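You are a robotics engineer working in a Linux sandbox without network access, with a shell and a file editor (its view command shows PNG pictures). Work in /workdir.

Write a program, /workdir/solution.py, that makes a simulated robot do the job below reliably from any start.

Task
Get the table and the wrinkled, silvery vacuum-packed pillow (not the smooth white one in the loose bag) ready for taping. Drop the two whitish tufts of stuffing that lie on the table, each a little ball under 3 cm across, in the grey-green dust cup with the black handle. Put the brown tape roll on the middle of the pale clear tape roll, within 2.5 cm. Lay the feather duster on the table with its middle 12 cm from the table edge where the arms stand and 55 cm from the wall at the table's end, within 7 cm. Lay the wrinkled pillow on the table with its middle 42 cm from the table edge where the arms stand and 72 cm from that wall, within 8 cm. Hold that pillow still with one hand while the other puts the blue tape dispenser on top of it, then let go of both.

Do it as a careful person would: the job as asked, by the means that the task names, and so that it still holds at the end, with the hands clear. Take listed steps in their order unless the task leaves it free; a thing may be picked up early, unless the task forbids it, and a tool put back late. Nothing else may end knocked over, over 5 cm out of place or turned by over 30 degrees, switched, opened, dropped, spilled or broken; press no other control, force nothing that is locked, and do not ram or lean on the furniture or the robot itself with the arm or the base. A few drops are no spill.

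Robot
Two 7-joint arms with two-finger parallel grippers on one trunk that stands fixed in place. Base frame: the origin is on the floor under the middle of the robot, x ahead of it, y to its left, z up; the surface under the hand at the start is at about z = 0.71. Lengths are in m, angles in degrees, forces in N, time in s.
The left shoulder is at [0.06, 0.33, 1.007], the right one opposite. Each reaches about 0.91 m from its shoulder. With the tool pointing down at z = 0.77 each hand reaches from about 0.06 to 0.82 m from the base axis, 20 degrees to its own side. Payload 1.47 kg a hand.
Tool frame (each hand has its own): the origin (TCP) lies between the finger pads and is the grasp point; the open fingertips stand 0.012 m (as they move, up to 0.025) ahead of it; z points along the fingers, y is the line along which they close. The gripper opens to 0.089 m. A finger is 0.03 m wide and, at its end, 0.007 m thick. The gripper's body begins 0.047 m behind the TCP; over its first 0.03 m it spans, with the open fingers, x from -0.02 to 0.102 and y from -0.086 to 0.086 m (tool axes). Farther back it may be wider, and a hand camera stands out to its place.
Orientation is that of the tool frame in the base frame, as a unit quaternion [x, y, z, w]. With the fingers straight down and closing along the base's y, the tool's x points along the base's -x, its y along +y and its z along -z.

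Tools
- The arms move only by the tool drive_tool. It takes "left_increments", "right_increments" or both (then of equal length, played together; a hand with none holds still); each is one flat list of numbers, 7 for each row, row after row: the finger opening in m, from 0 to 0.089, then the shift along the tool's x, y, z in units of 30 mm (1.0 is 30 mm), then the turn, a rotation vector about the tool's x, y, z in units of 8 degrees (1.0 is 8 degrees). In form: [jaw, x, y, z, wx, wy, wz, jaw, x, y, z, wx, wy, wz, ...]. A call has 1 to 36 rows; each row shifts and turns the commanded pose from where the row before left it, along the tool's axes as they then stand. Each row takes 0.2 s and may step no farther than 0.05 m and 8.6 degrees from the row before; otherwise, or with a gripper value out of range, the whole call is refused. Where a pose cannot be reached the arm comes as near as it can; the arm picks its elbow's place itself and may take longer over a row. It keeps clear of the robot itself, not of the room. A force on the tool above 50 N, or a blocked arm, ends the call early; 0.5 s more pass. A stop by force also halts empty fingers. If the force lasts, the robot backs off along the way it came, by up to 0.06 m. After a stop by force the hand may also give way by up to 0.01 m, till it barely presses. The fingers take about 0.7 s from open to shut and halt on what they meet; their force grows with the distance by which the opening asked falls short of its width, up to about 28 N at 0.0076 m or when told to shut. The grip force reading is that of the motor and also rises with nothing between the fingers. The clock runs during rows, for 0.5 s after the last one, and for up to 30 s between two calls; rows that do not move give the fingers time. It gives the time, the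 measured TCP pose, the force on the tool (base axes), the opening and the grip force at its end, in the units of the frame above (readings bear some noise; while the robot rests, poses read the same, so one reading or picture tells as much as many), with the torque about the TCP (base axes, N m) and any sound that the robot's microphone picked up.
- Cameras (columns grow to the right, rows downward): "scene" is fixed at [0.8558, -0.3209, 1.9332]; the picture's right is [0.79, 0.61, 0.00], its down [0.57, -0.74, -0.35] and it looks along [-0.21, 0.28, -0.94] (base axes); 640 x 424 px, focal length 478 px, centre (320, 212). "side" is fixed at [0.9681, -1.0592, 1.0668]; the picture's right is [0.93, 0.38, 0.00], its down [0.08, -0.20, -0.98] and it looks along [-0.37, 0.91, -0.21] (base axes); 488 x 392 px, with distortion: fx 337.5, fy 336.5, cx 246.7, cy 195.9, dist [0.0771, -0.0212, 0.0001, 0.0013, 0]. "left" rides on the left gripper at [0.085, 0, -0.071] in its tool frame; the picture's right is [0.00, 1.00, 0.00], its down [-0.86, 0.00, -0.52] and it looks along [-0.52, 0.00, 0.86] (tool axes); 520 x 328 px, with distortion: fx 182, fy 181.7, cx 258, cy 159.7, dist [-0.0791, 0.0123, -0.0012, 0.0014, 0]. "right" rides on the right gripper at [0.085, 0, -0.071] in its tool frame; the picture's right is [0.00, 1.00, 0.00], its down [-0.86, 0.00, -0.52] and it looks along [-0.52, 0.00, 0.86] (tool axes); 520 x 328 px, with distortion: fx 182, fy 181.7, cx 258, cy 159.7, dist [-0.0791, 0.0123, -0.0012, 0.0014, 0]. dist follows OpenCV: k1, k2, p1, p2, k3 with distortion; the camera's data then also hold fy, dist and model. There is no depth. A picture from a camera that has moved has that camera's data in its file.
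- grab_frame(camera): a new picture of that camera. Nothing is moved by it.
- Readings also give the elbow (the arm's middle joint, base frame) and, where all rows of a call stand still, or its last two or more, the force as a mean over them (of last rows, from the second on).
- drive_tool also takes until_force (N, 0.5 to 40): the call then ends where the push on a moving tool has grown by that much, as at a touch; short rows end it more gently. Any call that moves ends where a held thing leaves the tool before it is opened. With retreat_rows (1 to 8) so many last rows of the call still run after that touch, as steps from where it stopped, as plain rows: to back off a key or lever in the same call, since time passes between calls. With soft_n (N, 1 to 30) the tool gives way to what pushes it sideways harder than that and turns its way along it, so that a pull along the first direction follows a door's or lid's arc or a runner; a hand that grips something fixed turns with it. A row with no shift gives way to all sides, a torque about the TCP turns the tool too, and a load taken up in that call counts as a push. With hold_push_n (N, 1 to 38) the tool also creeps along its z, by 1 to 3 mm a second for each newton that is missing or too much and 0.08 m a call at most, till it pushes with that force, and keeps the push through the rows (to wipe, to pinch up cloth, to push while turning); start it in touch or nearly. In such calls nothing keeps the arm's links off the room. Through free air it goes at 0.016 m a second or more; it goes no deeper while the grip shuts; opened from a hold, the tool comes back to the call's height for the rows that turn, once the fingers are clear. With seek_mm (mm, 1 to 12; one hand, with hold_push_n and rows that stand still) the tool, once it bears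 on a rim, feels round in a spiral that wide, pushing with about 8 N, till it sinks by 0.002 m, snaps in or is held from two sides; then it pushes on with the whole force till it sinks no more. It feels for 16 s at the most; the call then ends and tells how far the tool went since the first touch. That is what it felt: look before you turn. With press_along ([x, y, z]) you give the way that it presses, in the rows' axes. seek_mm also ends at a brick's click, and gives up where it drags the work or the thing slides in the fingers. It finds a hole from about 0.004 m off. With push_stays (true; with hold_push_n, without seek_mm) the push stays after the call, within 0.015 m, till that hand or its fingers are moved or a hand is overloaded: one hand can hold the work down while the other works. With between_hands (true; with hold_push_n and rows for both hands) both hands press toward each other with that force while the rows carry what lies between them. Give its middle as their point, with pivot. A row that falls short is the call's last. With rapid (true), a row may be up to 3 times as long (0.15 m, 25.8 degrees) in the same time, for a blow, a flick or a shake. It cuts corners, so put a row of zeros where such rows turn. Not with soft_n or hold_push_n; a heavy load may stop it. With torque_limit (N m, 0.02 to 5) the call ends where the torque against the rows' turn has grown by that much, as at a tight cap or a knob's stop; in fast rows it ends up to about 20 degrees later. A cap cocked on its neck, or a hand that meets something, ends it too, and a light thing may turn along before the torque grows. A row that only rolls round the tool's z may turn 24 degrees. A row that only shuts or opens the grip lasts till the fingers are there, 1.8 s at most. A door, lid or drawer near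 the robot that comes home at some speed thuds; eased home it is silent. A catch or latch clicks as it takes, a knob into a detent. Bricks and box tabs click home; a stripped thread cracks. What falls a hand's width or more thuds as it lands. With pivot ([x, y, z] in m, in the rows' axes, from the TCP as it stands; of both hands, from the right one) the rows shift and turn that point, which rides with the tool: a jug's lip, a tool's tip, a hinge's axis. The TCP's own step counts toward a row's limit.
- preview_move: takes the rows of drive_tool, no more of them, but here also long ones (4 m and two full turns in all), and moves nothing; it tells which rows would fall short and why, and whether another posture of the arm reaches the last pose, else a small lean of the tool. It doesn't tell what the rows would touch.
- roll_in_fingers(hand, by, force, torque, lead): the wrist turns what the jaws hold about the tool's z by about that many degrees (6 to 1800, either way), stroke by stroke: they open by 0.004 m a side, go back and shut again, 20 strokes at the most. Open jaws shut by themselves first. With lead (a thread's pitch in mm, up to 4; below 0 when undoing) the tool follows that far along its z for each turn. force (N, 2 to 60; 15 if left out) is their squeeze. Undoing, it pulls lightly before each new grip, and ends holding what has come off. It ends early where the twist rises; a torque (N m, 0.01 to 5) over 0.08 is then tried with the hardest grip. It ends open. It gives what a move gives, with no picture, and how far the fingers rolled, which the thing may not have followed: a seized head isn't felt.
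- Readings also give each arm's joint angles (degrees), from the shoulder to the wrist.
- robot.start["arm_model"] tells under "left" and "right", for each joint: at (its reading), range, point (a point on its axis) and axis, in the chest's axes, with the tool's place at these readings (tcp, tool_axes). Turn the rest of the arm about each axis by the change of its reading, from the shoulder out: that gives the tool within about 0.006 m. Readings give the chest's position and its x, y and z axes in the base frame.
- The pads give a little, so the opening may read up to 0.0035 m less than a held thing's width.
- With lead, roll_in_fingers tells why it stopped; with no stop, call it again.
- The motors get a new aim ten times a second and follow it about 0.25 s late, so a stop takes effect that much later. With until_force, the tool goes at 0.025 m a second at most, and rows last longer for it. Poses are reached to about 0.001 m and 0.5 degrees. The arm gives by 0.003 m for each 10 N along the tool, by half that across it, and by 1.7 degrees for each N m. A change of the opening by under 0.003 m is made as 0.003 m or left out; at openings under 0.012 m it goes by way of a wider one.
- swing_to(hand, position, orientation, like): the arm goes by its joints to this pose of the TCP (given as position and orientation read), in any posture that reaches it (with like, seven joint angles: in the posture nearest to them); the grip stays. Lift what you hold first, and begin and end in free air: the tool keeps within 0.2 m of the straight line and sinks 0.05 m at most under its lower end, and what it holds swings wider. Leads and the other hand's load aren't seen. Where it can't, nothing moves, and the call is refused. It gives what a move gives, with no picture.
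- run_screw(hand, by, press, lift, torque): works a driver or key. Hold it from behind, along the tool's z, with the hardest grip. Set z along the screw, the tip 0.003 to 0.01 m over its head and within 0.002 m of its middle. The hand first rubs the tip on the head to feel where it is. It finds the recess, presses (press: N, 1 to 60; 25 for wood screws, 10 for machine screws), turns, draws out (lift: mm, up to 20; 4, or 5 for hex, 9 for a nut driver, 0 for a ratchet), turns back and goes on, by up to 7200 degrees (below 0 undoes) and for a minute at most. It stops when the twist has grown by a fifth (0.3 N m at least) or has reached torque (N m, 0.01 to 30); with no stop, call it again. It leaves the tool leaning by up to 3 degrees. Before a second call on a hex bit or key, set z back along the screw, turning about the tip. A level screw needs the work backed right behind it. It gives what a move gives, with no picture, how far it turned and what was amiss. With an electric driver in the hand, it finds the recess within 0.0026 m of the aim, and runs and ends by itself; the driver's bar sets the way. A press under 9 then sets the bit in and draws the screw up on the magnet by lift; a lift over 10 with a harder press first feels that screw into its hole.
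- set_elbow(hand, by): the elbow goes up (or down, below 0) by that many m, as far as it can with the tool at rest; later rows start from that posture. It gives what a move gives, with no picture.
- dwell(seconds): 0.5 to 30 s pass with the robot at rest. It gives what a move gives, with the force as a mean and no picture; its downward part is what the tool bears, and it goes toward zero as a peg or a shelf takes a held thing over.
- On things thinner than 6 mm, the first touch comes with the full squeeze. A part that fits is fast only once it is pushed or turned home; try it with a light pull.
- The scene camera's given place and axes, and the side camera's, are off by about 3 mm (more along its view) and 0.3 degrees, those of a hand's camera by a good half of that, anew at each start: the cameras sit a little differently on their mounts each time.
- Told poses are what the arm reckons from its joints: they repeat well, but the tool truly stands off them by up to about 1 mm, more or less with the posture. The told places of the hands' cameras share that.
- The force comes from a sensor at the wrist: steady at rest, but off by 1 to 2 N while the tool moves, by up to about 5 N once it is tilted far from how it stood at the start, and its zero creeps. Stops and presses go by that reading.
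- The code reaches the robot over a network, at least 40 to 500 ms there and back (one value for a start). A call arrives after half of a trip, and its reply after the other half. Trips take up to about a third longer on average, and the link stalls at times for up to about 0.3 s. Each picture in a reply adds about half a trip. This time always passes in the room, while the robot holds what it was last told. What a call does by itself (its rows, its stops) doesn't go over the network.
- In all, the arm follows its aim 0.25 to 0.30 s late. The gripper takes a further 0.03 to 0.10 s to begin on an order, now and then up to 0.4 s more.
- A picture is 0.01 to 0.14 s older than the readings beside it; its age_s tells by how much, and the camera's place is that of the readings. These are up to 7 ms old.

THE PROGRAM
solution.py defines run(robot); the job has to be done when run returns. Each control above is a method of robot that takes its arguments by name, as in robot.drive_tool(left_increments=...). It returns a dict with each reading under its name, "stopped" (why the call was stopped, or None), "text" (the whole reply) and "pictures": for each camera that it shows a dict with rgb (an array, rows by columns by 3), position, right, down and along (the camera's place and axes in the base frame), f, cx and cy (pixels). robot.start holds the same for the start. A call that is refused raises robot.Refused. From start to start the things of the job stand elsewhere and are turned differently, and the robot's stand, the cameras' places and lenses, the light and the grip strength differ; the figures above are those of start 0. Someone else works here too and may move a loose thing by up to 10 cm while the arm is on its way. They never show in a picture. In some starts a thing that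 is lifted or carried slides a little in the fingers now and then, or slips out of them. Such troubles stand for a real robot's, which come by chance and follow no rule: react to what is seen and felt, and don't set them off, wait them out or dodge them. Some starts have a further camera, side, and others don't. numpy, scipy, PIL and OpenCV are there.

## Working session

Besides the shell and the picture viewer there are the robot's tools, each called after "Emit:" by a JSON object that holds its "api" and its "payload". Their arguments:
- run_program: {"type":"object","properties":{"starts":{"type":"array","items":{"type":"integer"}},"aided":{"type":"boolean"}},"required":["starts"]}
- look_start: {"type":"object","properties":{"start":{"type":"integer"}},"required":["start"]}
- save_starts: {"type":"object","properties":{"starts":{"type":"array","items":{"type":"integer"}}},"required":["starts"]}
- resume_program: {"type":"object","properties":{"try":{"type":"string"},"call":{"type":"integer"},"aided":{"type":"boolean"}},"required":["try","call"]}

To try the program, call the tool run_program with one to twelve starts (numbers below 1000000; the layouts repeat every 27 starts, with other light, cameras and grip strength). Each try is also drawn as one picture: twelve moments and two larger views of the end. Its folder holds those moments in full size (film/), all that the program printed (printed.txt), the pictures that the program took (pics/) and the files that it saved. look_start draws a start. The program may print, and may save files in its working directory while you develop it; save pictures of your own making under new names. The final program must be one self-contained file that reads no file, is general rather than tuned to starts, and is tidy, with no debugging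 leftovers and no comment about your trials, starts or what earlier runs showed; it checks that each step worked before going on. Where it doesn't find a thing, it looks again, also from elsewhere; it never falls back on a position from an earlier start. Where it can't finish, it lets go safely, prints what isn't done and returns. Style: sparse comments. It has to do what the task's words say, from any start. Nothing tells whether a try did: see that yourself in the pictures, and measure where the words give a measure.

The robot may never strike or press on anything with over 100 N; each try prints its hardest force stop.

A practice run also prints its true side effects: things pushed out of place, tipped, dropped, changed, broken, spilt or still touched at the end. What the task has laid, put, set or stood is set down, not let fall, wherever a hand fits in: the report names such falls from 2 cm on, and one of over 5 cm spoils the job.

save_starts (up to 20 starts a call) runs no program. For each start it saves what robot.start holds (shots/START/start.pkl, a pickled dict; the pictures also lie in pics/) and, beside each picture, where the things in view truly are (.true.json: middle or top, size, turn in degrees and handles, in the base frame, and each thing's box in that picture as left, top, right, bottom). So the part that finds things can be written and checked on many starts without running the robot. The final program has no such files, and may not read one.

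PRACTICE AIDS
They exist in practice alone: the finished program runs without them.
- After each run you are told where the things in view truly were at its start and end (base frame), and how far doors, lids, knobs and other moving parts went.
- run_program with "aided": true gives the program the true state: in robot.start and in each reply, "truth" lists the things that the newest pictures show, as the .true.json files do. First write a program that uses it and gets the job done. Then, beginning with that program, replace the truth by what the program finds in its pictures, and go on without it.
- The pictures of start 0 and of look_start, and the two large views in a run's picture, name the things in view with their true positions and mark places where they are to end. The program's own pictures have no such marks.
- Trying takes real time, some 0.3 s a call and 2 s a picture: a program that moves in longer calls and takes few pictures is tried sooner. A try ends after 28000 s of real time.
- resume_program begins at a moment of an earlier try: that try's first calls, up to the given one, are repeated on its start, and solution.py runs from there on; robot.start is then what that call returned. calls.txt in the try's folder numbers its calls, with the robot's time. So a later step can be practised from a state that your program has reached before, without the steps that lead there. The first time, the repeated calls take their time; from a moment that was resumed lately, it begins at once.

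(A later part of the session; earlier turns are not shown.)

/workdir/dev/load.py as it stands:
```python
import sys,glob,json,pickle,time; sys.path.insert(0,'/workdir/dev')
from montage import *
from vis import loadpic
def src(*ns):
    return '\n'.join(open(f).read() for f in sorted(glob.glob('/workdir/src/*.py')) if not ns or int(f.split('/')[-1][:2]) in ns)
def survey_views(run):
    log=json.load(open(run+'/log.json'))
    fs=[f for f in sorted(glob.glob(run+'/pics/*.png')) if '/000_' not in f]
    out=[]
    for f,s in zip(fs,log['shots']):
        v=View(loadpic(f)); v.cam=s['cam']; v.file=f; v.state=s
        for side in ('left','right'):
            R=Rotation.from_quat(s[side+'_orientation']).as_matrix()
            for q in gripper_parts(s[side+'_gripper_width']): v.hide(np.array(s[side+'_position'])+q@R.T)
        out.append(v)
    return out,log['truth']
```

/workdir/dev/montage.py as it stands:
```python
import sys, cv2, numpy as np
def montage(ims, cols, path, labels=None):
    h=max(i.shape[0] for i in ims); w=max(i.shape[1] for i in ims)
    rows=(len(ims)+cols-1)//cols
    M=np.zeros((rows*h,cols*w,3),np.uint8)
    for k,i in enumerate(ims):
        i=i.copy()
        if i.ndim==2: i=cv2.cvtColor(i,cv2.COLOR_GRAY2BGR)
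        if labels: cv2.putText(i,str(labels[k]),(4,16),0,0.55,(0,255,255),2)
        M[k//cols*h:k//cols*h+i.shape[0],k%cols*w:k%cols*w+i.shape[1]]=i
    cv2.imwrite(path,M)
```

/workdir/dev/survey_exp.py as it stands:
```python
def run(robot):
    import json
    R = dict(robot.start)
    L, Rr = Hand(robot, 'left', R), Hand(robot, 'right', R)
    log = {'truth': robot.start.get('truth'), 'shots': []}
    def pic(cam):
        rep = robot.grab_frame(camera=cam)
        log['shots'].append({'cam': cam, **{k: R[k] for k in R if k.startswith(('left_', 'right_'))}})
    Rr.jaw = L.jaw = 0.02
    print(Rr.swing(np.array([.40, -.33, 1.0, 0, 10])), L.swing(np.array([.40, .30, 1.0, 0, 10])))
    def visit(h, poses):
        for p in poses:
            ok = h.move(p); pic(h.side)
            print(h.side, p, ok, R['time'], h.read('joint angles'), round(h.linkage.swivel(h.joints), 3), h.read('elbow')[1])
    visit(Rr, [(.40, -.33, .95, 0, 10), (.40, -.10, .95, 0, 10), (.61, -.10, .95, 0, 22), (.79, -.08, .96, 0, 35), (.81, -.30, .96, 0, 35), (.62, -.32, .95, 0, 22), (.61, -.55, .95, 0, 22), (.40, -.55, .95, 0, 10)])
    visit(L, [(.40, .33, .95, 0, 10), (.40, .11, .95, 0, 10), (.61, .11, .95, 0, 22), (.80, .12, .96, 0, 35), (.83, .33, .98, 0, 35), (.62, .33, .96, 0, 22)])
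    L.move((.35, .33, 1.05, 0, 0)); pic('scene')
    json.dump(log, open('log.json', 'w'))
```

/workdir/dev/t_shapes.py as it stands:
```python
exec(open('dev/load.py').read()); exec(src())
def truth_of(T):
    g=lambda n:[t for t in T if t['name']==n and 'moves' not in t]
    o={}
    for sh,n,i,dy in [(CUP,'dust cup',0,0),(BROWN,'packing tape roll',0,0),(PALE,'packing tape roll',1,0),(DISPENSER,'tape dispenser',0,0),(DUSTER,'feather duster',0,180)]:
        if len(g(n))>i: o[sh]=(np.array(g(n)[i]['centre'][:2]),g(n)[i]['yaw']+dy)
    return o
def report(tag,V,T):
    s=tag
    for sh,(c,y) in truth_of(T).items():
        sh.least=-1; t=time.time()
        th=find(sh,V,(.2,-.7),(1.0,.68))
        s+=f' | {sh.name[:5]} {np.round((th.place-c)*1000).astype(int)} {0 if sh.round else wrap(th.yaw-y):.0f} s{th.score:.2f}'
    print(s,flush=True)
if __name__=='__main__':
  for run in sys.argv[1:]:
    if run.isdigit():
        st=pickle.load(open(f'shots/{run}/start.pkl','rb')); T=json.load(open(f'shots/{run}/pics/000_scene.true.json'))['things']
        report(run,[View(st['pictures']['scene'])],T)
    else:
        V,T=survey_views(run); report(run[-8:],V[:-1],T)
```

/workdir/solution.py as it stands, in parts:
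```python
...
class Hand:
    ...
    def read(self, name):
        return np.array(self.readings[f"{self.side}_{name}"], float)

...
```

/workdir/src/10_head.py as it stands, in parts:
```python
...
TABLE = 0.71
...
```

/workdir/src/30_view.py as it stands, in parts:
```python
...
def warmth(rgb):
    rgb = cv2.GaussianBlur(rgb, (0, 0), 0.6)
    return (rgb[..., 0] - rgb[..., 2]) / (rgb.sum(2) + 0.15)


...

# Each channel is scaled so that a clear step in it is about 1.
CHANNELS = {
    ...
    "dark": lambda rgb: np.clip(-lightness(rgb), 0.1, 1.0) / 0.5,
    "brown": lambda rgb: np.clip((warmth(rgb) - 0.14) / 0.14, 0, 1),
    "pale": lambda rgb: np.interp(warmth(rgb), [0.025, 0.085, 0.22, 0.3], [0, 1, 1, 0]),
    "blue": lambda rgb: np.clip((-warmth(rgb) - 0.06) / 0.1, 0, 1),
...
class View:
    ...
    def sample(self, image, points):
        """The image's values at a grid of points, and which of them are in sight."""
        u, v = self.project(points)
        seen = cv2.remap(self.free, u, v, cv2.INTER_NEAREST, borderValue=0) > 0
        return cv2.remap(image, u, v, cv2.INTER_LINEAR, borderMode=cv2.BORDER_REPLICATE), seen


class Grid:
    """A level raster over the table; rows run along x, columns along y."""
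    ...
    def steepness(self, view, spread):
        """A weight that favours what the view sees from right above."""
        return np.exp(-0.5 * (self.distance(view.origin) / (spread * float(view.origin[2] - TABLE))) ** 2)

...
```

View /workdir/start0/pics/000_scene.png

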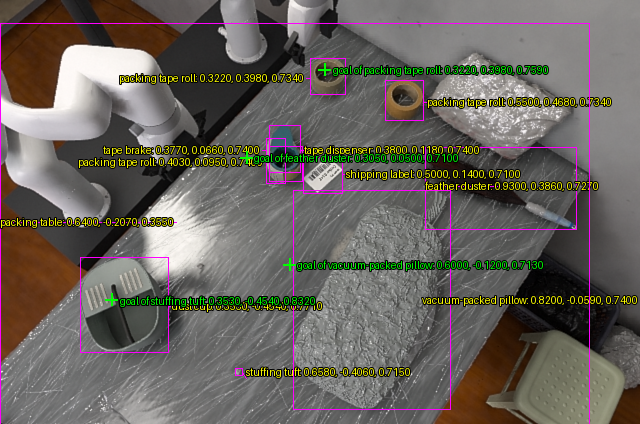

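```bash
cd /workdir && cat > dev/build.sh <<'E'
#!/bin/sh
# usage: dev/build.sh [extra files appended]
cd /workdir && cat src/*.py "$@" > solution.py && python3 -c "import ast;ast.parse(open('solution.py').read())" && wc -l solution.py
E
chmod +x dev/build.sh
sed -i 's/^            print(h.side, p, ok.*$/            ok or print(h.side, p, "FAILED")/; s/^    print(Rr.swing(np.array(\[.40, -.33, 1.0, 0, 10\])), L.swing(np.array(\[.40, .30, 1.0, 0, 10\])))/    Rr.swing(np.array([.40, -.33, 1.0, 0, 10])), L.swing(np.array([.40, .30, 1.0, 0, 10]))/' dev/survey_exp.py && dev/build.sh dev/survey_exp.py && tail -22 solution.py
python3 - <<'E'
import pickle,json,numpy as np
for s in range(40):
    st=pickle.load(open(f'/workdir/shots/{s}/start.pkl','rb'))
    print(s, 'side' in st['pictures'], [tuple(np.median(st['pictures'][c]['rgb'].reshape(-1,3),axis=0).astype(int).tolist()) for c in ('scene','left','right')], np.round(st['left_position'],2), np.round(st['right_position'],2))
E
```

```text
518 solution.py
    thing = max(found, key=lambda thing: thing.score, default=None)
    return thing if thing and thing.score > shape.least else None


def run(robot):
    import json
    R = dict(robot.start)
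    L, Rr = Hand(robot, 'left', R), Hand(robot, 'right', R)
    log = {'truth': robot.start.get('truth'), 'shots': []}
    def pic(cam):
        rep = robot.grab_frame(camera=cam)
        log['shots'].append({'cam': cam, **{k: R[k] for k in R if k.startswith(('left_', 'right_'))}})
    Rr.jaw = L.jaw = 0.02
    Rr.swing(np.array([.40, -.33, 1.0, 0, 10])), L.swing(np.array([.40, .30, 1.0, 0, 10]))
    def visit(h, poses):
        for p in poses:
            ok = h.move(p); pic(h.side)
            ok or print(h.side, p, "FAILED")
    visit(Rr, [(.40, -.33, .95, 0, 10), (.40, -.10, .95, 0, 10), (.61, -.10, .95, 0, 22), (.79, -.08, .96, 0, 35), (.81, -.30, .96, 0, 35), (.62, -.32, .95, 0, 22), (.61, -.55, .95, 0, 22), (.40, -.55, .95, 0, 10)])
    visit(L, [(.40, .33, .95, 0, 10), (.40, .11, .95, 0, 10), (.61, .11, .95, 0, 22), (.80, .12, .96, 0, 35), (.83, .33, .98, 0, 35), (.62, .33, .96, 0, 22)])
    L.move((.35, .33, 1.05, 0, 0)); pic('scene')
    json.dump(log, open('log.json', 'w'))
0 True [(104, 103, 101), (102, 103, 102), (107, 105, 102)] [0.4  0.24 1.08] [ 0.37 -0.14  1.09]
1 True [(94, 93, 90), (109, 107, 103), (106, 108, 108)] [0.36 0.3  1.1 ] [ 0.38 -0.09  1.07]
2 True [(103, 100, 100), (103, 106, 107), (108, 111, 112)] [0.4  0.38 1.05] [ 0.39 -0.06  1.09]
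3 True [(122, 121, 117), (99, 100, 97), (108, 107, 103)] [0.35 0.3  1.13] [ 0.46 -0.03  1.09]
4 True [(95, 94, 89), (95, 95, 91), (110, 103, 95)] [0.39 0.25 1.05] [ 0.43 -0.17  1.06]
5 True [(152, 155, 154), (131, 134, 134), (113, 118, 118)] [0.37 0.28 1.11] [ 0.38 -0.08  1.11]
6 True [(117, 116, 115), (122, 123, 121), (113, 116, 113)] [0.37 0.27 1.08] [ 0.39 -0.05  1.08]
7 True [(95, 94, 90), (95, 94, 88), (104, 106, 102)] [0.38 0.26 1.09] [ 0.39 -0.05  1.07]
8 True [(104, 109, 109), (105, 102, 98), (99, 101, 100)] [0.37 0.28 1.12] [ 0.38 -0.1   1.14]
9 True [(111, 109, 104), (103, 111, 116), (97, 104, 105)] [0.39 0.25 1.09] [ 0.44 -0.15  1.06]
10 True [(114, 115, 113), (107, 106, 103), (98, 102, 101)] [0.34 0.19 1.13] [ 0.39 -0.07  1.07]
11 True [(118, 118, 117), (108, 112, 110), (97, 104, 107)] [0.38 0.27 1.08] [ 0.39 -0.07  1.09]
12 True [(108, 112, 113), (100, 101, 99), (101, 104, 104)] [0.35 0.3  1.14] [ 0.46 -0.02  1.12]
13 True [(113, 115, 110), (100, 104, 103), (96, 99, 96)] [0.35 0.17 1.12] [ 0.38 -0.09  1.06]
14 True [(107, 109, 111), (99, 104, 106), (96, 101, 100)] [0.38 0.27 1.1 ] [ 0.38 -0.07  1.14]
15 True [(103, 104, 102), (92, 98, 100), (78, 78, 77)] [0.39 0.26 1.14] [ 0.39 -0.07  1.11]
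16 True [(103, 99, 96), (109, 105, 102), (102, 103, 100)] [0.46 0.47 1.12] [0.46 0.   1.06]
17 True [(126, 131, 129), (101, 107, 109), (111, 114, 114)] [0.39 0.25 1.11] [ 0.38 -0.08  1.1 ]
18 True [(129, 121, 112), (111, 109, 101), (102, 103, 97)] [0.39 0.25 1.06] [ 0.43 -0.16  1.05]
19 True [(89, 96, 101), (93, 96, 100), (95, 99, 100)] [0.32 0.23 1.15] [ 0.38 -0.09  1.08]
20 True [(108, 106, 102), (103, 101, 97), (108, 114, 116)] [0.4  0.35 1.07] [ 0.46 -0.01  1.07]
21 True [(108, 105, 101), (117, 119, 118), (118, 119, 116)] [0.32 0.23 1.15] [ 0.32 -0.02  1.14]
22 True [(99, 101, 101), (111, 112, 111), (96, 96, 97)] [0.42 0.39 1.07] [ 0.39 -0.05  1.1 ]
23 True [(95, 100, 103), (94, 96, 94), (105, 109, 107)] [0.36 0.29 1.14] [ 0.37 -0.12  1.09]
24 True [(120, 120, 118), (135, 141, 137), (110, 109, 104)] [0.39 0.25 1.08] [ 0.37 -0.13  1.13]
25 True [(91, 92, 92), (82, 85, 84), (96, 101, 100)] [0.45 0.37 1.14] [ 0.39 -0.05  1.06]
26 True [(99, 93, 91), (102, 105, 105), (99, 99, 99)] [0.33 0.21 1.12] [ 0.38 -0.1   1.11]
27 True [(96, 97, 98), (91, 98, 105), (139, 151, 155)] [0.39 0.24 1.07] [ 0.37 -0.14  1.14]
28 True [(96, 97, 102), (87, 102, 113), (92, 101, 108)] [0.34 0.31 1.15] [ 0.39 -0.03  1.08]
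29 True [(112, 115, 118), (100, 103, 103), (114, 114, 113)] [0.33 0.33 1.14] [ 0.39 -0.07  1.15]
30 True [(88, 91, 95), (95, 98, 101), (97, 102, 105)] [0.5  0.39 1.08] [ 0.38 -0.09  1.15]
31 True [(105, 107, 107), (94, 99, 101), (94, 93, 94)] [0.42 0.2  1.08] [ 0.37 -0.13  1.1 ]
32 True [(110, 111, 110), (119, 121, 119), (96, 103, 102)] [0.33 0.21 1.15] [ 0.45 -0.12  1.04]
33 True [(113, 107, 104), (124, 117, 107), (111, 111, 109)] [0.36 0.29 1.1 ] [ 0.32 -0.03  1.15]
34 True [(105, 104, 101), (93, 93, 91), (96, 99, 96)] [0.38 0.27 1.11] [ 0.39 -0.06  1.09]
35 True [(100, 102, 97), (109, 111, 107), (93, 96, 92)] [0.4  0.23 1.08] [ 0.37 -0.13  1.09]
36 True [(121, 124, 124), (104, 108, 110), (120, 123, 122)] [0.4  0.23 1.04] [ 0.39 -0.06  1.06]
37 True [(97, 99, 99), (80, 86, 89), (96, 100, 102)] [0.36 0.16 1.13] [ 0.37 -0.14  1.15]
38 True [(104, 106, 108), (102, 103, 102), (96, 100, 101)] [0.47 0.37 1.13] [ 0.39 -0.05  1.08]
39 True [(121, 125, 123), (114, 115, 110), (117, 119, 114)] [0.38 0.27 1.11] [ 0.46 -0.04  1.13]
```

Emit:
{"api": "run_program", "payload": {"starts": [2,3,15,17,18,25,28,36,37,24], "aided": true}}

```text
start 2: the program ran to its end; ended at 47 s after 35 calls; force stops 0; side effects: none; picture: runs/010_start2/film.png
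truly, at the start (base frame, m): stuffing tuft middle [0.496, -0.052, 0.715], turned 4.0 degrees; dust cup middle [0.324, -0.497, 0.771], turned -172.0 degrees; stuffing tuft middle [0.684, -0.225, 0.715], turned -58.0 degrees; packing tape roll middle [0.352, 0.631, 0.734], turned -107.0 degrees; packing tape roll middle [0.284, 0.494, 0.734], turned -90.0 degrees; feather duster middle [0.93, 0.486, 0.727], turned -170.0 degrees; packing table back strip top [0.315, -0.15, 0.71], turned 90.0 degrees; vacuum-packed pillow middle [0.82, 0.041, 0.74]; packing table middle [0.64, -0.107, 0.355], turned 90.0 degrees; tape dispenser middle [0.567, 0.374, 0.74], turned -143.0 degrees; packing tape roll middle [0.546, 0.399, 0.74], turned to 0.0 degrees (shut 0.0, open 360.0); tape brake middle [0.575, 0.426, 0.74], turned to -0.0 degrees (shut 0.0, open 2.0); shipping label middle [0.5, 0.24, 0.71], turned -98.0 degrees
truly, at the end (base frame, m): stuffing tuft middle [0.496, -0.052, 0.715], turned 4.0 degrees; dust cup middle [0.324, -0.497, 0.771], turned -172.0 degrees; stuffing tuft middle [0.684, -0.225, 0.715], turned -58.0 degrees; packing tape roll middle [0.352, 0.631, 0.734], turned -107.0 degrees; packing tape roll middle [0.284, 0.494, 0.734], turned -90.0 degrees; feather duster middle [0.93, 0.486, 0.727], turned -170.0 degrees; packing table back strip top [0.315, -0.15, 0.71], turned 90.0 degrees; vacuum-packed pillow middle [0.82, 0.041, 0.74]; packing table middle [0.64, -0.107, 0.355], turned 90.0 degrees; tape dispenser middle [0.567, 0.374, 0.74], turned -143.0 degrees; marker pen middle [0.3, -0.8, 0.719], turned 90.0 degrees; packing tape roll middle [0.546, 0.399, 0.74], turned to 0.0 degrees (shut 0.0, open 360.0); shipping label middle [0.5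, 0.24, 0.71], turned -98.0 degrees; pillow middle [0.704, -0.696, 0.752]; tape brake middle [0.575, 0.426, 0.74], turned to -0.0 degrees (shut 0.0, open 2.0); clear packing bag middle [0.771, -0.7, 0.738]
truly, parts that move: packing tape roll turns from 0 (shut) to 360 (open) degrees: 0 at the start, 0 to 0 on the way, 0 at the end; tape brake turns from 0 (shut) to 2 (open) degrees: -0 at the start, -0 to -0 on the way, -0 at the end

start 3: the program ran to its end; ended at 45 s after 35 calls; force stops 0; side effects: none; picture: runs/010_start3/film.png
truly, at the start (base frame, m): stuffing tuft middle [0.278, -0.195, 0.715], turned 171.0 degrees; dust cup middle [0.397, -0.374, 0.771], turned 97.0 degrees; stuffing tuft middle [0.622, -0.466, 0.715], turned 19.0 degrees; packing tape roll middle [0.559, 0.509, 0.734], turned 30.0 degrees; packing tape roll middle [0.346, 0.502, 0.734], turned -56.0 degrees; feather duster middle [0.93, 0.486, 0.727], turned -170.0 degrees; packing table back strip top [0.315, -0.15, 0.71], turned 90.0 degrees; vacuum-packed pillow middle [0.82, 0.041, 0.74]; packing table middle [0.64, -0.107, 0.355], turned 90.0 degrees; tape dispenser middle [0.323, 0.337, 0.74], turned -131.0 degrees; packing tape roll middle [0.297, 0.357, 0.74], turned to 0.0 degrees (shut 0.0, open 360.0); tape brake middle [0.319, 0.389, 0.74], turned to -0.0 degrees (shut 0.0, open 2.0); shipping label middle [0.5, 0.24, 0.71], turned -98.0 degrees
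truly, at the end (base frame, m): stuffing tuft middle [0.278, -0.195, 0.715], turned 171.0 degrees; dust cup middle [0.397, -0.374, 0.771], turned 97.0 degrees; stuffing tuft middle [0.622, -0.466, 0.715], turned 19.0 degrees; packing tape roll middle [0.559, 0.509, 0.734], turned 30.0 degrees; packing tape roll middle [0.346, 0.502, 0.734], turned -56.0 degrees; feather duster middle [0.93, 0.486, 0.727], turned -170.0 degrees; packing table back strip top [0.315, -0.15, 0.71], turned 90.0 degrees; vacuum-packed pillow middle [0.82, 0.041, 0.74]; packing table middle [0.64, -0.107, 0.355], turned 90.0 degrees; tape dispenser middle [0.323, 0.337, 0.74], turned -131.0 degrees; packing tape roll middle [0.297, 0.357, 0.74], turned to 0.0 degrees (shut 0.0, open 360.0); tape brake middle [0.319, 0.389, 0.74], turned to -0.0 degrees (shut 0.0, open 2.0); marker pen middle [0.3, -0.8, 0.719], turned 90.0 degrees; shipping label middle [0.5, 0.24, 0.71], turned -98.0 degrees; pillow middle [0.704, -0.696, 0.752]; clear packing bag middle [0.771, -0.7, 0.738]
truly, parts that move: packing tape roll turns from 0 (shut) to 360 (open) degrees: 0 at the start, 0 to 0 on the way, 0 at the end; tape brake turns from 0 (shut) to 2 (open) degrees: -0 at the start, -0 to -0 on the way, -0 at the end

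start 15: the program ran to its end; ended at 59 s after 35 calls; force stops 0; side effects: none; picture: runs/010_start15/film.png
truly, at the start (base frame, m): stuffing tuft middle [0.403, -0.028, 0.715], turned -75.0 degrees; dust cup middle [0.379, -0.475, 0.771], turned -92.0 degrees; stuffing tuft middle [0.386, -0.273, 0.715], turned 154.0 degrees; packing tape roll middle [0.528, 0.524, 0.734], turned -151.0 degrees; packing tape roll middle [0.301, 0.423, 0.734], turned -53.0 degrees; feather duster middle [0.93, 0.386, 0.727], turned -170.0 degrees; packing table back strip top [0.315, -0.25, 0.71], turned 90.0 degrees; vacuum-packed pillow middle [0.82, -0.059, 0.74]; packing table middle [0.64, -0.207, 0.355], turned 90.0 degrees; tape dispenser middle [0.59, 0.309, 0.74], turned -118.0 degrees; packing tape roll middle [0.56, 0.322, 0.74], turned to 0.0 degrees (shut 0.0, open 360.0)
truly, at the end (base frame, m): stuffing tuft middle [0.403, -0.028, 0.715], turned -75.0 degrees; dust cup middle [0.379, -0.475, 0.771], turned -92.0 degrees; stuffing tuft middle [0.386, -0.273, 0.715], turned 154.0 degrees; packing tape roll middle [0.528, 0.524, 0.734], turned -151.0 degrees; packing tape roll middle [0.301, 0.423, 0.734], turned -53.0 degrees; feather duster middle [0.93, 0.386, 0.727], turned -170.0 degrees; packing table back strip top [0.315, -0.25, 0.71], turned 90.0 degrees; vacuum-packed pillow middle [0.82, -0.059, 0.74]; packing table middle [0.64, -0.207, 0.355], turned 90.0 degrees; tape dispenser middle [0.59, 0.309, 0.74], turned -118.0 degrees; packing tape roll middle [0.56, 0.322, 0.74], turned to 0.0 degrees (shut 0.0, open 360.0); tape brake middle [0.574, 0.359, 0.74], turned to -0.0 degrees (shut 0.0, open 2.0); shipping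 label middle [0.5, 0.14, 0.71], turned -98.0 degrees; marker pen middle [0.3, -0.9, 0.719], turned 90.0 degrees; pillow middle [0.704, -0.796, 0.752]
truly, parts that move: packing tape roll turns from 0 (shut) to 360 (open) degrees: 0 at the start, 0 to 0 on the way, 0 at the end; tape brake turns from 0 (shut) to 2 (open) degrees: -0 at the start, -0 to -0 on the way, -0 at the end

start 17: the program ran to its end; ended at 45 s after 35 calls; force stops 0; side effects: none; picture: runs/010_start17/film.png
truly, at the start (base frame, m): stuffing tuft middle [0.325, -0.101, 0.715], turned 2.0 degrees; dust cup middle [0.391, -0.485, 0.771], turned -86.0 degrees; stuffing tuft middle [0.519, -0.308, 0.715], turned -121.0 degrees; packing tape roll middle [0.484, 0.297, 0.734], turned 66.0 degrees; packing tape roll middle [0.273, 0.414, 0.734], turned 7.0 degrees; feather duster middle [0.93, 0.386, 0.727], turned -170.0 degrees; packing table back strip top [0.315, -0.25, 0.71], turned 90.0 degrees; vacuum-packed pillow middle [0.82, -0.059, 0.74]; packing table middle [0.64, -0.207, 0.355], turned 90.0 degrees; tape dispenser middle [0.257, 0.185, 0.74], turned -180.0 degrees; tape brake middle [0.294, 0.221, 0.74], turned to -0.0 degrees (shut 0.0, open 2.0); packing tape roll middle [0.255, 0.217, 0.74], turned to 0.0 degrees (shut 0.0, open 360.0); shipping label middle [0.5, 0.14, 0.71], turned -98.0 degrees
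truly, at the end (base frame, m): stuffing tuft middle [0.325, -0.101, 0.715], turned 2.0 degrees; dust cup middle [0.391, -0.485, 0.771], turned -86.0 degrees; stuffing tuft middle [0.519, -0.308, 0.715], turned -121.0 degrees; packing tape roll middle [0.484, 0.297, 0.734], turned 66.0 degrees; packing tape roll middle [0.273, 0.414, 0.734], turned 7.0 degrees; feather duster middle [0.93, 0.386, 0.727], turned -170.0 degrees; packing table back strip top [0.315, -0.25, 0.71], turned 90.0 degrees; vacuum-packed pillow middle [0.82, -0.059, 0.74]; packing table middle [0.64, -0.207, 0.355], turned 90.0 degrees; tape dispenser middle [0.257, 0.185, 0.74], turned -180.0 degrees; tape brake middle [0.294, 0.221, 0.74], turned to -0.0 degrees (shut 0.0, open 2.0); packing tape roll middle [0.255, 0.217, 0.74], turned to 0.0 degrees (shut 0.0, open 360.0); shipping label middle [0.5, 0.14, 0.71], turned -98.0 degrees; marker pen middle [0.3, -0.9, 0.719], turned 90.0 degrees; pillow middle [0.704, -0.796, 0.752]
truly, parts that move: tape brake turns from 0 (shut) to 2 (open) degrees: -0 at the start, -0 to -0 on the way, -0 at the end; packing tape roll turns from 0 (shut) to 360 (open) degrees: 0 at the start, 0 to 0 on the way, 0 at the end

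start 18: the program ran to its end; ended at 56 s after 35 calls; force stops 0; side effects: none; picture: runs/010_start18/film.png
truly, at the start (base frame, m): stuffing tuft middle [0.424, -0.284, 0.715], turned 94.0 degrees; dust cup middle [0.414, -0.492, 0.771], turned 45.0 degrees; stuffing tuft middle [0.497, -0.139, 0.715], turned 176.0 degrees; packing tape roll middle [0.466, 0.49, 0.734], turned 162.0 degrees; packing tape roll middle [0.296, 0.428, 0.734], turned 101.0 degrees; feather duster middle [0.93, 0.386, 0.727], turned -170.0 degrees; packing table back strip top [0.315, -0.25, 0.71], turned 90.0 degrees; vacuum-packed pillow middle [0.82, -0.059, 0.74]; packing table middle [0.64, -0.207, 0.355], turned 90.0 degrees; tape dispenser middle [0.311, 0.131, 0.74], turned 97.0 degrees; packing tape roll middle [0.343, 0.137, 0.74], turned to 0.0 degrees (shut 0.0, open 360.0); tape brake middle [0.352, 0.099, 0.74], turned to -0.0 degrees (shut 0.0, open 2.0); shipping label middle [0.5, 0.14, 0.71], turned -98.0 degrees
truly, at the end (base frame, m): stuffing tuft middle [0.424, -0.284, 0.715], turned 94.0 degrees; dust cup middle [0.414, -0.492, 0.771], turned 45.0 degrees; stuffing tuft middle [0.497, -0.139, 0.715], turned 176.0 degrees; packing tape roll middle [0.466, 0.49, 0.734], turned 162.0 degrees; packing tape roll middle [0.296, 0.428, 0.734], turned 101.0 degrees; feather duster middle [0.93, 0.386, 0.727], turned -170.0 degrees; packing table back strip top [0.315, -0.25, 0.71], turned 90.0 degrees; vacuum-packed pillow middle [0.82, -0.059, 0.74]; packing table middle [0.64, -0.207, 0.355], turned 90.0 degrees; tape dispenser middle [0.311, 0.131, 0.74], turned 97.0 degrees; packing tape roll middle [0.343, 0.137, 0.74],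 turned to 0.0 degrees (shut 0.0, open 360.0); tape brake middle [0.352, 0.099, 0.74], turned to -0.0 degrees (shut 0.0, open 2.0); shipping label middle [0.5, 0.14, 0.71], turned -98.0 degrees; marker pen middle [0.3, -0.9, 0.719], turned 90.0 degrees; pillow middle [0.704, -0.796, 0.752]
truly, parts that move: packing tape roll turns from 0 (shut) to 360 (open) degrees: 0 at the start, 0 to 0 on the way, 0 at the end; tape brake turns from 0 (shut) to 2 (open) degrees: -0 at the start, -0 to -0 on the way, -0 at the end

start 25: the program ran to its end; ended at 46 s after 35 calls; force stops 0; side effects: none; picture: runs/010_start25/film.png
truly, at the start (base frame, m): stuffing tuft middle [0.298, -0.156, 0.715], turned 180.0 degrees; dust cup middle [0.377, -0.324, 0.771], turned 62.0 degrees; stuffing tuft middle [0.618, -0.315, 0.715], turned -118.0 degrees; packing tape roll middle [0.62, 0.417, 0.734], turned 11.0 degrees; packing tape roll middle [0.299, 0.559, 0.734], turned 159.0 degrees; feather duster middle [0.93, 0.486, 0.727], turned -170.0 degrees; packing table back strip top [0.315, -0.15, 0.71], turned 90.0 degrees; vacuum-packed pillow middle [0.82, 0.041, 0.74]; packing table middle [0.64, -0.107, 0.355], turned 90.0 degrees; tape dispenser middle [0.328, 0.379, 0.74], turned -105.0 degrees; packing tape roll middle [0.296, 0.385, 0.74], turned to 0.0 degrees (shut 0.0, open 360.0); tape brake middle [0.302, 0.424, 0.74], turned to -0.0 degrees (shut 0.0, open 2.0); shipping label middle [0.5, 0.24, 0.71], turned -98.0 degrees
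truly, at the end (base frame, m): stuffing tuft middle [0.298, -0.156, 0.715], turned 180.0 degrees; dust cup middle [0.377, -0.324, 0.771], turned 62.0 degrees; stuffing tuft middle [0.618, -0.315, 0.715], turned -118.0 degrees; packing tape roll middle [0.62, 0.417, 0.734], turned 11.0 degrees; packing tape roll middle [0.299, 0.559, 0.734], turned 159.0 degrees; feather duster middle [0.93, 0.486, 0.727], turned -170.0 degrees; packing table back strip top [0.315, -0.15, 0.71], turned 90.0 degrees; vacuum-packed pillow middle [0.82, 0.041, 0.74]; packing table middle [0.64, -0.107, 0.355], turned 90.0 degrees; tape dispenser middle [0.328, 0.379, 0.74], turned -105.0 degrees; packing tape roll middle [0.296, 0.385, 0.74], turned to 0.0 degrees (shut 0.0, open 360.0); tape brake middle [0.302, 0.424, 0.74], turned to -0.0 degrees (shut 0.0, open 2.0); marker pen middle [0.3, -0.8, 0.719], turned 90.0 degrees; shipping label middle [0.5, 0.24, 0.71], turned -98.0 degrees; pillow middle [0.704, -0.696, 0.752]; clear packing bag middle [0.771, -0.7, 0.738]
truly, parts that move: packing tape roll turns from 0 (shut) to 360 (open) degrees: 0 at the start, 0 to 0 on the way, 0 at the end; tape brake turns from 0 (shut) to 2 (open) degrees: -0 at the start, -0 to -0 on the way, -0 at the end

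start 28: the program ran to its end; ended at 42 s after 35 calls; force stops 0; side effects: none; picture: runs/010_start28/film.png
truly, at the start (base frame, m): stuffing tuft middle [0.512, -0.275, 0.715], turned -57.0 degrees; dust cup middle [0.274, -0.541, 0.771], turned 85.0 degrees; stuffing tuft middle [0.499, -0.061, 0.715], turned -117.0 degrees; packing tape roll middle [0.635, 0.406, 0.734], turned 82.0 degrees; packing tape roll middle [0.294, 0.457, 0.734], turned 112.0 degrees; feather duster middle [0.93, 0.486, 0.727], turned -170.0 degrees; packing table back strip top [0.315, -0.15, 0.71], turned 90.0 degrees; vacuum-packed pillow middle [0.82, 0.041, 0.74]; packing table middle [0.64, -0.107, 0.355], turned 90.0 degrees; tape dispenser middle [0.512, 0.465, 0.74], turned 7.0 degrees; tape brake middle [0.48, 0.424, 0.74], turned to -0.0 degrees (shut 0.0, open 2.0)
truly, at the end (base frame, m): stuffing tuft middle [0.512, -0.275, 0.715], turned -57.0 degrees; dust cup middle [0.274, -0.541, 0.771], turned 85.0 degrees; stuffing tuft middle [0.499, -0.061, 0.715], turned -117.0 degrees; packing tape roll middle [0.635, 0.406, 0.734], turned 82.0 degrees; packing tape roll middle [0.294, 0.457, 0.734], turned 112.0 degrees; feather duster middle [0.93, 0.486, 0.727], turned -170.0 degrees; packing table back strip top [0.315, -0.15, 0.71], turned 90.0 degrees; vacuum-packed pillow middle [0.82, 0.041, 0.74]; packing table middle [0.64, -0.107, 0.355], turned 90.0 degrees; tape dispenser middle [0.512, 0.465, 0.74], turned 7.0 degrees; tape brake middle [0.48, 0.424, 0.74], turned to -0.0 degrees (shut 0.0, open 2.0); marker pen middle [0.3, -0.8, 0.719], turned 90.0 degrees; packing tape roll middle [0.518, 0.433, 0.74], turned to 0.0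 degrees (shut 0.0, open 360.0); shipping label middle [0.5, 0.24, 0.71], turned -98.0 degrees; pillow middle [0.704, -0.696, 0.752]; clear packing bag middle [0.771, -0.7, 0.738]
truly, parts that move: tape brake turns from 0 (shut) to 2 (open) degrees: -0 at the start, -0 to -0 on the way, -0 at the end; packing tape roll turns from 0 (shut) to 360 (open) degrees: 0 at the start, 0 to 0 on the way, 0 at the end

start 36: the program ran to its end; ended at 58 s after 35 calls; force stops 0; side effects: none; picture: runs/010_start36/film.png
truly, at the start (base frame, m): stuffing tuft middle [0.469, -0.136, 0.715], turned -6.0 degrees; dust cup middle [0.388, -0.463, 0.771], turned 66.0 degrees; stuffing tuft middle [0.569, -0.413, 0.715], turned 65.0 degrees; packing tape roll middle [0.509, 0.414, 0.734], turned -55.0 degrees; packing tape roll middle [0.284, 0.456, 0.734], turned -156.0 degrees; feather duster middle [0.93, 0.436, 0.727], turned -170.0 degrees; packing table back strip top [0.315, -0.2, 0.71], turned 90.0 degrees; vacuum-packed pillow middle [0.82, -0.009, 0.74]; packing table middle [0.64, -0.157, 0.355], turned 90.0 degrees; tape dispenser middle [0.623, 0.22, 0.74], turned 155.0 degrees; shipping label middle [0.5, 0.19, 0.71], turned -98.0 degrees; packing tape roll middle [0.635, 0.25, 0.74], turned to 0.0 degrees (shut 0.0, open 360.0); tape brake middle [0.672, 0.238, 0.74], turned to -0.0 degrees (shut 0.0, open 2.0)
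truly, at the end (base frame, m): stuffing tuft middle [0.469, -0.136, 0.715], turned -6.0 degrees; dust cup middle [0.388, -0.463, 0.771], turned 66.0 degrees; stuffing tuft middle [0.569, -0.413, 0.715], turned 65.0 degrees; packing tape roll middle [0.509, 0.414, 0.734], turned -55.0 degrees; packing tape roll middle [0.284, 0.456, 0.734], turned -156.0 degrees; feather duster middle [0.93, 0.436, 0.727], turned -170.0 degrees; packing table back strip top [0.315, -0.2, 0.71], turned 90.0 degrees; vacuum-packed pillow middle [0.82, -0.009, 0.74]; packing table middle [0.64, -0.157, 0.355], turned 90.0 degrees; tape dispenser middle [0.623, 0.22, 0.74], turned 155.0 degrees; marker pen middle [0.3, -0.85, 0.719], turned 90.0 degrees; shipping label middle [0.5, 0.19, 0.71], turned -98.0 degrees; pillow middle [0.704, -0.746, 0.752]; packing tape roll middle [0.635, 0.25, 0.74], turned to 0.0 degrees (shut 0.0, open 360.0)
truly, parts that move: packing tape roll turns from 0 (shut) to 360 (open) degrees: 0 at the start, 0 to 0 on the way, 0 at the end; tape brake turns from 0 (shut) to 2 (open) degrees: -0 at the start, -0 to -0 on the way, -0 at the end

start 37: the program ran to its end; ended at 59 s after 35 calls; force stops 0; side effects: none; picture: runs/010_start37/film.png
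truly, at the start (base frame, m): stuffing tuft middle [0.319, -0.093, 0.715], turned -174.0 degrees; dust cup middle [0.351, -0.453, 0.771], turned 30.0 degrees; stuffing tuft middle [0.652, -0.362, 0.715], turned -14.0 degrees; packing tape roll middle [0.512, 0.288, 0.734], turned 72.0 degrees; packing tape roll middle [0.31, 0.46, 0.734], turned 75.0 degrees; feather duster middle [0.93, 0.386, 0.727], turned -170.0 degrees; packing table back strip top [0.315, -0.25, 0.71], turned 90.0 degrees; vacuum-packed pillow middle [0.82, -0.059, 0.74]; packing table middle [0.64, -0.207, 0.355], turned 90.0 degrees; tape dispenser middle [0.363, 0.18, 0.74], turned 92.0 degrees; packing tape roll middle [0.395, 0.183, 0.74], turned to 0.0 degrees (shut 0.0, open 360.0); tape brake middle [0.4, 0.144, 0.74], turned to -0.0 degrees (shut 0.0, open 2.0); shipping label middle [0.5, 0.14, 0.71], turned -98.0 degrees
truly, at the end (base frame, m): stuffing tuft middle [0.319, -0.093, 0.715], turned -174.0 degrees; dust cup middle [0.351, -0.453, 0.771], turned 30.0 degrees; stuffing tuft middle [0.652, -0.362, 0.715], turned -14.0 degrees; packing tape roll middle [0.512, 0.288, 0.734], turned 72.0 degrees; packing tape roll middle [0.31, 0.46, 0.734], turned 75.0 degrees; feather duster middle [0.93, 0.386, 0.727], turned -170.0 degrees; packing table back strip top [0.315, -0.25, 0.71], turned 90.0 degrees; vacuum-packed pillow middle [0.82, -0.059, 0.74]; packing table middle [0.64, -0.207, 0.355], turned 90.0 degrees; tape dispenser middle [0.363, 0.18, 0.74], turned 92.0 degrees; packing tape roll middle [0.395, 0.183, 0.74], turned to 0.0 degrees (shut 0.0, open 360.0); tape brake middle [0.4, 0.144, 0.74], turned to -0.0 degrees (shut 0.0, open 2.0); shipping label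 middle [0.5, 0.14, 0.71], turned -98.0 degrees; marker pen middle [0.3, -0.9, 0.719], turned 90.0 degrees; pillow middle [0.704, -0.796, 0.752]
truly, parts that move: packing tape roll turns from 0 (shut) to 360 (open) degrees: 0 at the start, 0 to 0 on the way, 0 at the end; tape brake turns from 0 (shut) to 2 (open) degrees: -0 at the start, -0 to -0 on the way, -0 at the end

start 24: the program ran to its end; ended at 47 s after 36 calls; force stops 0; side effects: none; picture: runs/010_start24/film.png
truly, at the start (base frame, m): stuffing tuft middle [0.32, -0.166, 0.715], turned -123.0 degrees; dust cup middle [0.402, -0.419, 0.771], turned 18.0 degrees; stuffing tuft middle [0.469, -0.242, 0.715], turned 73.0 degrees; packing tape roll middle [0.464, 0.342, 0.734], turned 107.0 degrees; packing tape roll middle [0.303, 0.447, 0.734], turned -22.0 degrees; feather duster middle [0.93, 0.386, 0.727], turned -170.0 degrees; packing table back strip top [0.315, -0.25, 0.71], turned 90.0 degrees; vacuum-packed pillow middle [0.82, -0.059, 0.74]; packing table middle [0.64, -0.207, 0.355], turned 90.0 degrees; tape dispenser middle [0.625, 0.179, 0.74], turned -54.0 degrees; tape brake middle [0.574, 0.187, 0.74], turned to -0.0 degrees (shut 0.0, open 2.0); shipping label middle [0.5, 0.14, 0.71], turned -98.0 degrees; packing tape roll middle [0.6, 0.158, 0.74], turned to 0.0 degrees (shut 0.0, open 360.0)
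truly, at the end (base frame, m): stuffing tuft middle [0.32, -0.166, 0.715], turned -123.0 degrees; dust cup middle [0.402, -0.419, 0.771], turned 18.0 degrees; stuffing tuft middle [0.469, -0.242, 0.715], turned 73.0 degrees; packing tape roll middle [0.464, 0.342, 0.734], turned 107.0 degrees; packing tape roll middle [0.303, 0.447, 0.734], turned -22.0 degrees; feather duster middle [0.93, 0.386, 0.727], turned -170.0 degrees; packing table back strip top [0.315, -0.25, 0.71], turned 90.0 degrees; vacuum-packed pillow middle [0.82, -0.059, 0.74]; packing table middle [0.64, -0.207, 0.355], turned 90.0 degrees; tape dispenser middle [0.625, 0.179, 0.74], turned -54.0 degrees; tape brake middle [0.574, 0.187, 0.74], turned to -0.0 degrees (shut 0.0, open 2.0); shipping label middle [0.5, 0.14, 0.71], turned -98.0 degrees; marker pen middle [0.3, -0.9, 0.719], turned 90.0 degrees; packing tape roll middle [0.6, 0.158, 0.74], turned to 0.0 degrees (shut 0.0, open 360.0); pillow middle [0.704, -0.796, 0.752]
truly, parts that move: tape brake turns from 0 (shut) to 2 (open) degrees: -0 at the start, -0 to -0 on the way, -0 at the end; packing tape roll turns from 0 (shut) to 360 (open) degrees: 0 at the start, 0 to 0 on the way, 0 at the end
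```

```bash
cd /workdir && cat > dev/t_ortho.py <<'E'
exec(open('dev/load.py').read()); exec(src())
out=[]
runs=[glob.glob(f'runs/0*_start{s}')[0] if s not in('1','5') else f'runs/009_start{s}' for s in sys.argv[1:]]
for run in runs:
    V,T=survey_views(run); V=V[:-1]
    g=Grid((.1,-.8),(1.12,.8),.003)
    P=g.at(0.03)
    tot=0;W=1e-9
    for v in V:
        s,m=v.sample(v.rgb,P); w=(m*g.steepness(v,.3))[...,None]; tot=tot+w*s; W=W+w
    out.append(np.clip((tot/W)[...,::-1]*120,0,255).astype('u1'))
montage(out,3,'view/a.png',sys.argv[1:])
E
python3 dev/t_ortho.py 2 3 15 17 18 25 28 36 37
```

```text
(no output)
```

View /workdir/view/a.png

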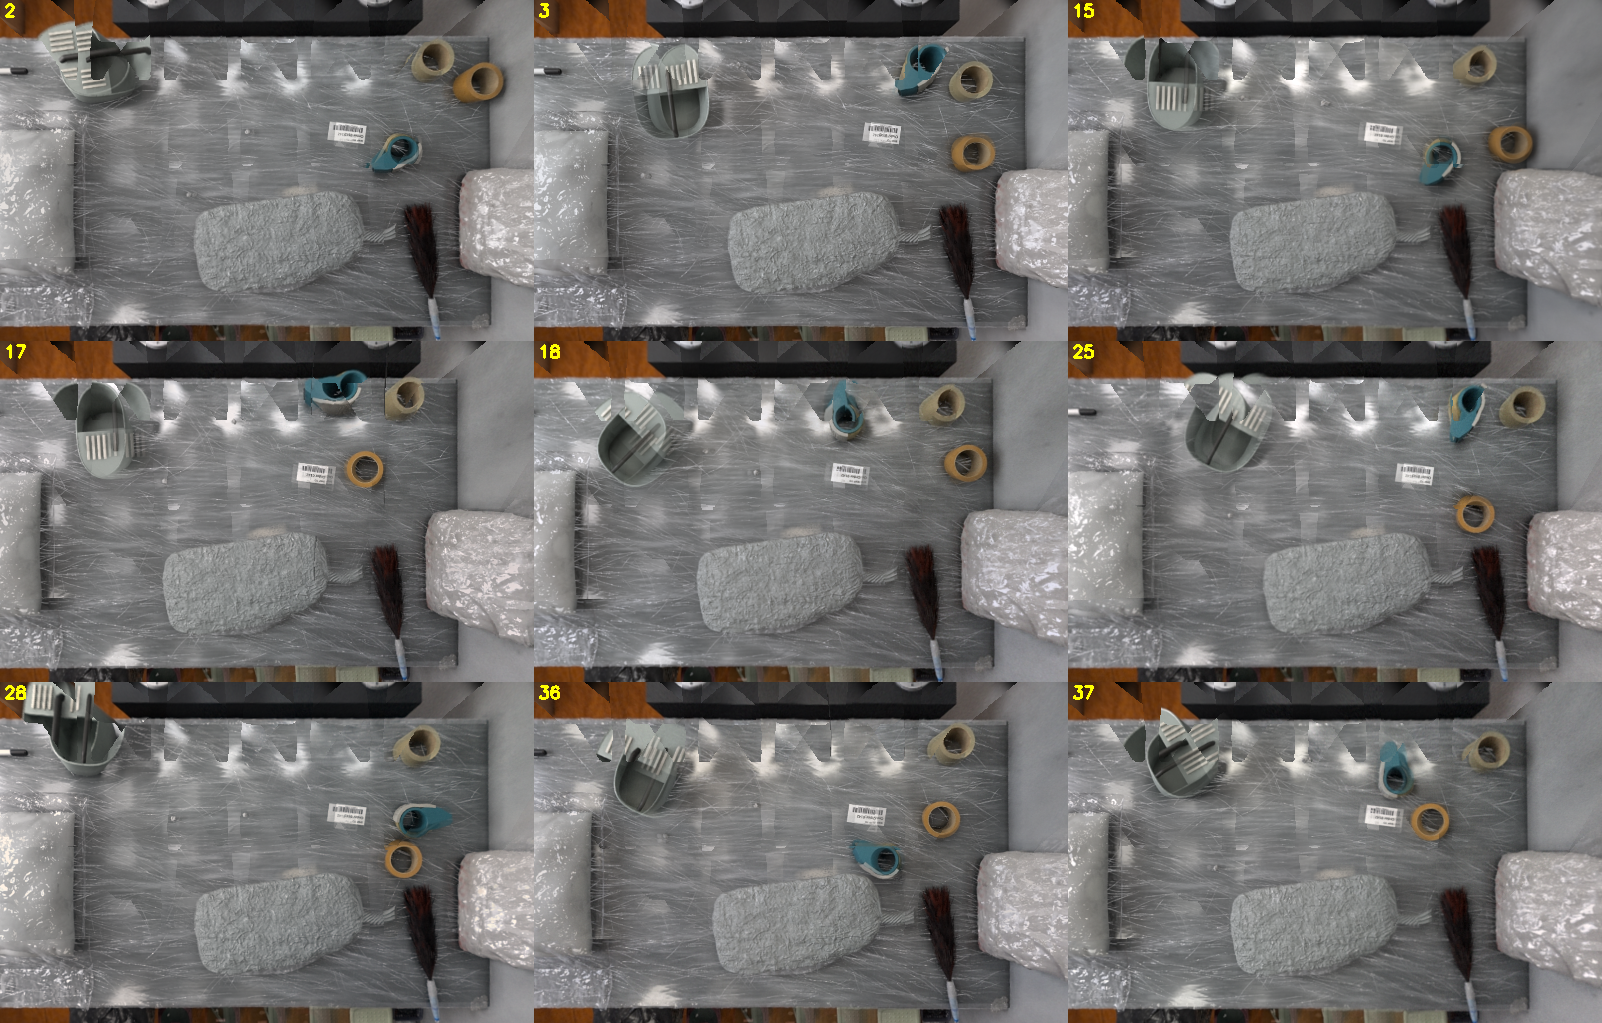

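```bash
cd /workdir && cat >> dev/load.py <<'E'
SURVEYS=['runs/009_start1','runs/009_start5']+sorted(glob.glob('/workdir/runs/010_*'))
E
cat > dev/t_warm.py <<'E'
exec(open('dev/t_shapes.py').read().split("if __name__")[0])
def chroma(rgb):
    s=rgb.sum(-1)+.15
    return np.stack([(rgb[...,0]-rgb[...,2])/s,(rgb[...,0]-rgb[...,1])/s,(rgb[...,1]-rgb[...,2])/s,rgb.mean(-1)],-1)
for run in SURVEYS:
    V,T=survey_views(run); tr=truth_of(T); s=run[-8:]
    for sh in (BROWN,PALE):
        c,_=tr[sh]
        for v in [min(V[:-1],key=lambda v:np.linalg.norm(v.origin[:2]-c)),V[-1]]:
            P=np.c_[arc(c,.045,0,350,36),np.full(36,TABLE+.048)][None]
            a,m=v.sample(v.rgb,P)
            s+=f' | {np.round(np.median(chroma(a[m]),axis=0)*100).astype(int) if m.any() else None}'
    print(s)
E
python3 dev/t_warm.py
```

```text
9_start1 | [25 11 14 92] | [20  9 11 93] | [  8   2   6 105] | [ 7  2  6 91]
9_start5 | [23 10 13 80] | [15  7  8 74] | [ 9  2  6 91] | [ 9  3  6 77]
_start15 | [24 11 13 82] | [24 11 13 82] | [ 10   3   7 101] | [ 9  2  6 97]
_start17 | [28 12 16 98] | [ 19   9  10 102] | [  9   2   6 108] | [  8   2   5 104]
_start18 | [25 11 14 85] | [22 10 12 80] | [ 9  2  7 97] | [ 8  2  5 85]
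0_start2 | [24 11 13 83] | [21 10 11 85] | [  9   2   6 100] | [ 8  3  5 99]
_start24 | [27 11 16 95] | [ 21  10  12 101] | [  9   2   6 100] | [ 9  3  6 88]
_start25 | [25 12 14 94] | [20  9 11 91] | [ 9  2  6 99] | [ 8  2  5 69]
_start28 | [25 12 13 93] | [20  9 11 95] | [  9   2   7 105] | [ 7  2  5 98]
0_start3 | [23 10 13 93] | [19  9 11 90] | [ 9  3  6 98] | [ 8  2  6 96]
_start36 | [24 11 14 89] | [20  9 11 89] | [  9   3   7 107] | [10  3  7 86]
_start37 | [27 12 15 97] | [18  8 10 94] | [ 8  2  6 96] | [ 9  3  6 90]
```

```bash
cd /workdir && python3 - <<'E'
s=open('src/30_view.py').read()
s=s.replace('''# Each channel is scaled''','''def brownness(rgb):
    return np.clip((warmth(rgb) - 0.11) / 0.08, 0, 1)


def paleness(rgb):
    return np.clip((warmth(rgb) - 0.02) / 0.05, 0, 1) * (1 - cv2.dilate(brownness(rgb), np.ones((5, 5))) ** 2)


# Each channel is scaled''')
s=s.replace('''lambda rgb: np.clip((warmth(rgb) - 0.14) / 0.14, 0, 1)''','brownness').replace('''lambda rgb: np.interp(warmth(rgb), [0.025, 0.085, 0.22, 0.3], [0, 1, 1, 0])''','paleness')
open('src/30_view.py','w').write(s)
E
time python3 dev/t_shapes.py runs/009_start1 runs/009_start5 runs/010_*
```

```text
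9_start1 | dust  [-1  0] 1 s0.71 | brown [ 0 -2] 0 s0.90 | pale  [ 1 -2] 0 s0.80 | tape  [-4 -3] 1 s0.92 | feath [ 2 -4] -4 s0.66
9_start5 | dust  [-5 -7] -3 s0.71 | brown [3 3] 0 s0.94 | pale  [3 2] 0 s0.77 | tape  [2 2] 1 s0.68 | feath [ 1 -1] -3 s0.70
_start15 | dust  [-6 -2] 3 s0.51 | brown [2 1] 0 s0.92 | pale  [1 1] 0 s0.86 | tape  [ 2 -1] 2 s0.89 | feath [ 1 -3] -4 s0.66
_start17 | dust  [ 0 -5] -2 s0.66 | brown [-1 -2] 0 s0.88 | pale  [ 0 -2] 0 s0.58 | tape  [1 5] -2 s0.65 | feath [ 0 -5] 0 s0.66
_start18 | dust  [-2 -1] 0 s0.70 | brown [0 2] 0 s0.92 | pale  [0 3] 0 s0.82 | tape  [ 3 -2] 2 s0.65 | feath [2 1] -3 s0.68
0_start2 | dust  [-3 -2] -2 s0.85 | brown [-2  2] 0 s0.89 | pale  [-2  3] 0 s0.84 | tape  [-1  3] 1 s0.94 | feath [0 2] -4 s0.60
_start24 | dust  [ 1 -4] 1 s0.80 | brown [ 0 -3] 0 s0.94 | pale  [ 3 -3] 0 s0.79 | tape  [ 0 -1] 1 s0.79 | feath [ 1 -4] -3 s0.67
_start25 | dust  [-2 -6] 2 s0.62 | brown [2 1] 0 s0.95 | pale  [2 4] 0 s0.81 | tape  [4 1] 2 s0.83 | feath [ 4 -1] -5 s0.61
_start28 | dust  [ 0 -9] -1 s0.65 | brown [-1 -2] 0 s0.93 | pale  [ 0 -1] 0 s0.84 | tape  [-4 -1] 1 s0.92 | feath [ 1 -4] -5 s0.63
0_start3 | dust  [  0 -11] 1 s0.54 | brown [0 8] 0 s0.80 | pale  [ 0 10] 0 s0.78 | tape  [-2  5] -7 s0.63 | feath [-161   -2] 171 s0.56
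_start36 | dust  [ 1 -5] 1 s0.54 | brown [0 1] 0 s0.89 | pale  [3 1] 0 s0.77 | tape  [3 2] 1 s0.81 | feath [3 2] -4 s0.68
_start37 | dust  [ 4 -6] -2 s0.60 | brown [3 1] 0 s0.96 | pale  [2 2] 0 s0.80 | tape  [ 4 -2] 1 s0.77 | feath [2 1] -3 s0.68
real	0m40.801s
user	0m41.043s
sys	0m0.495s
```

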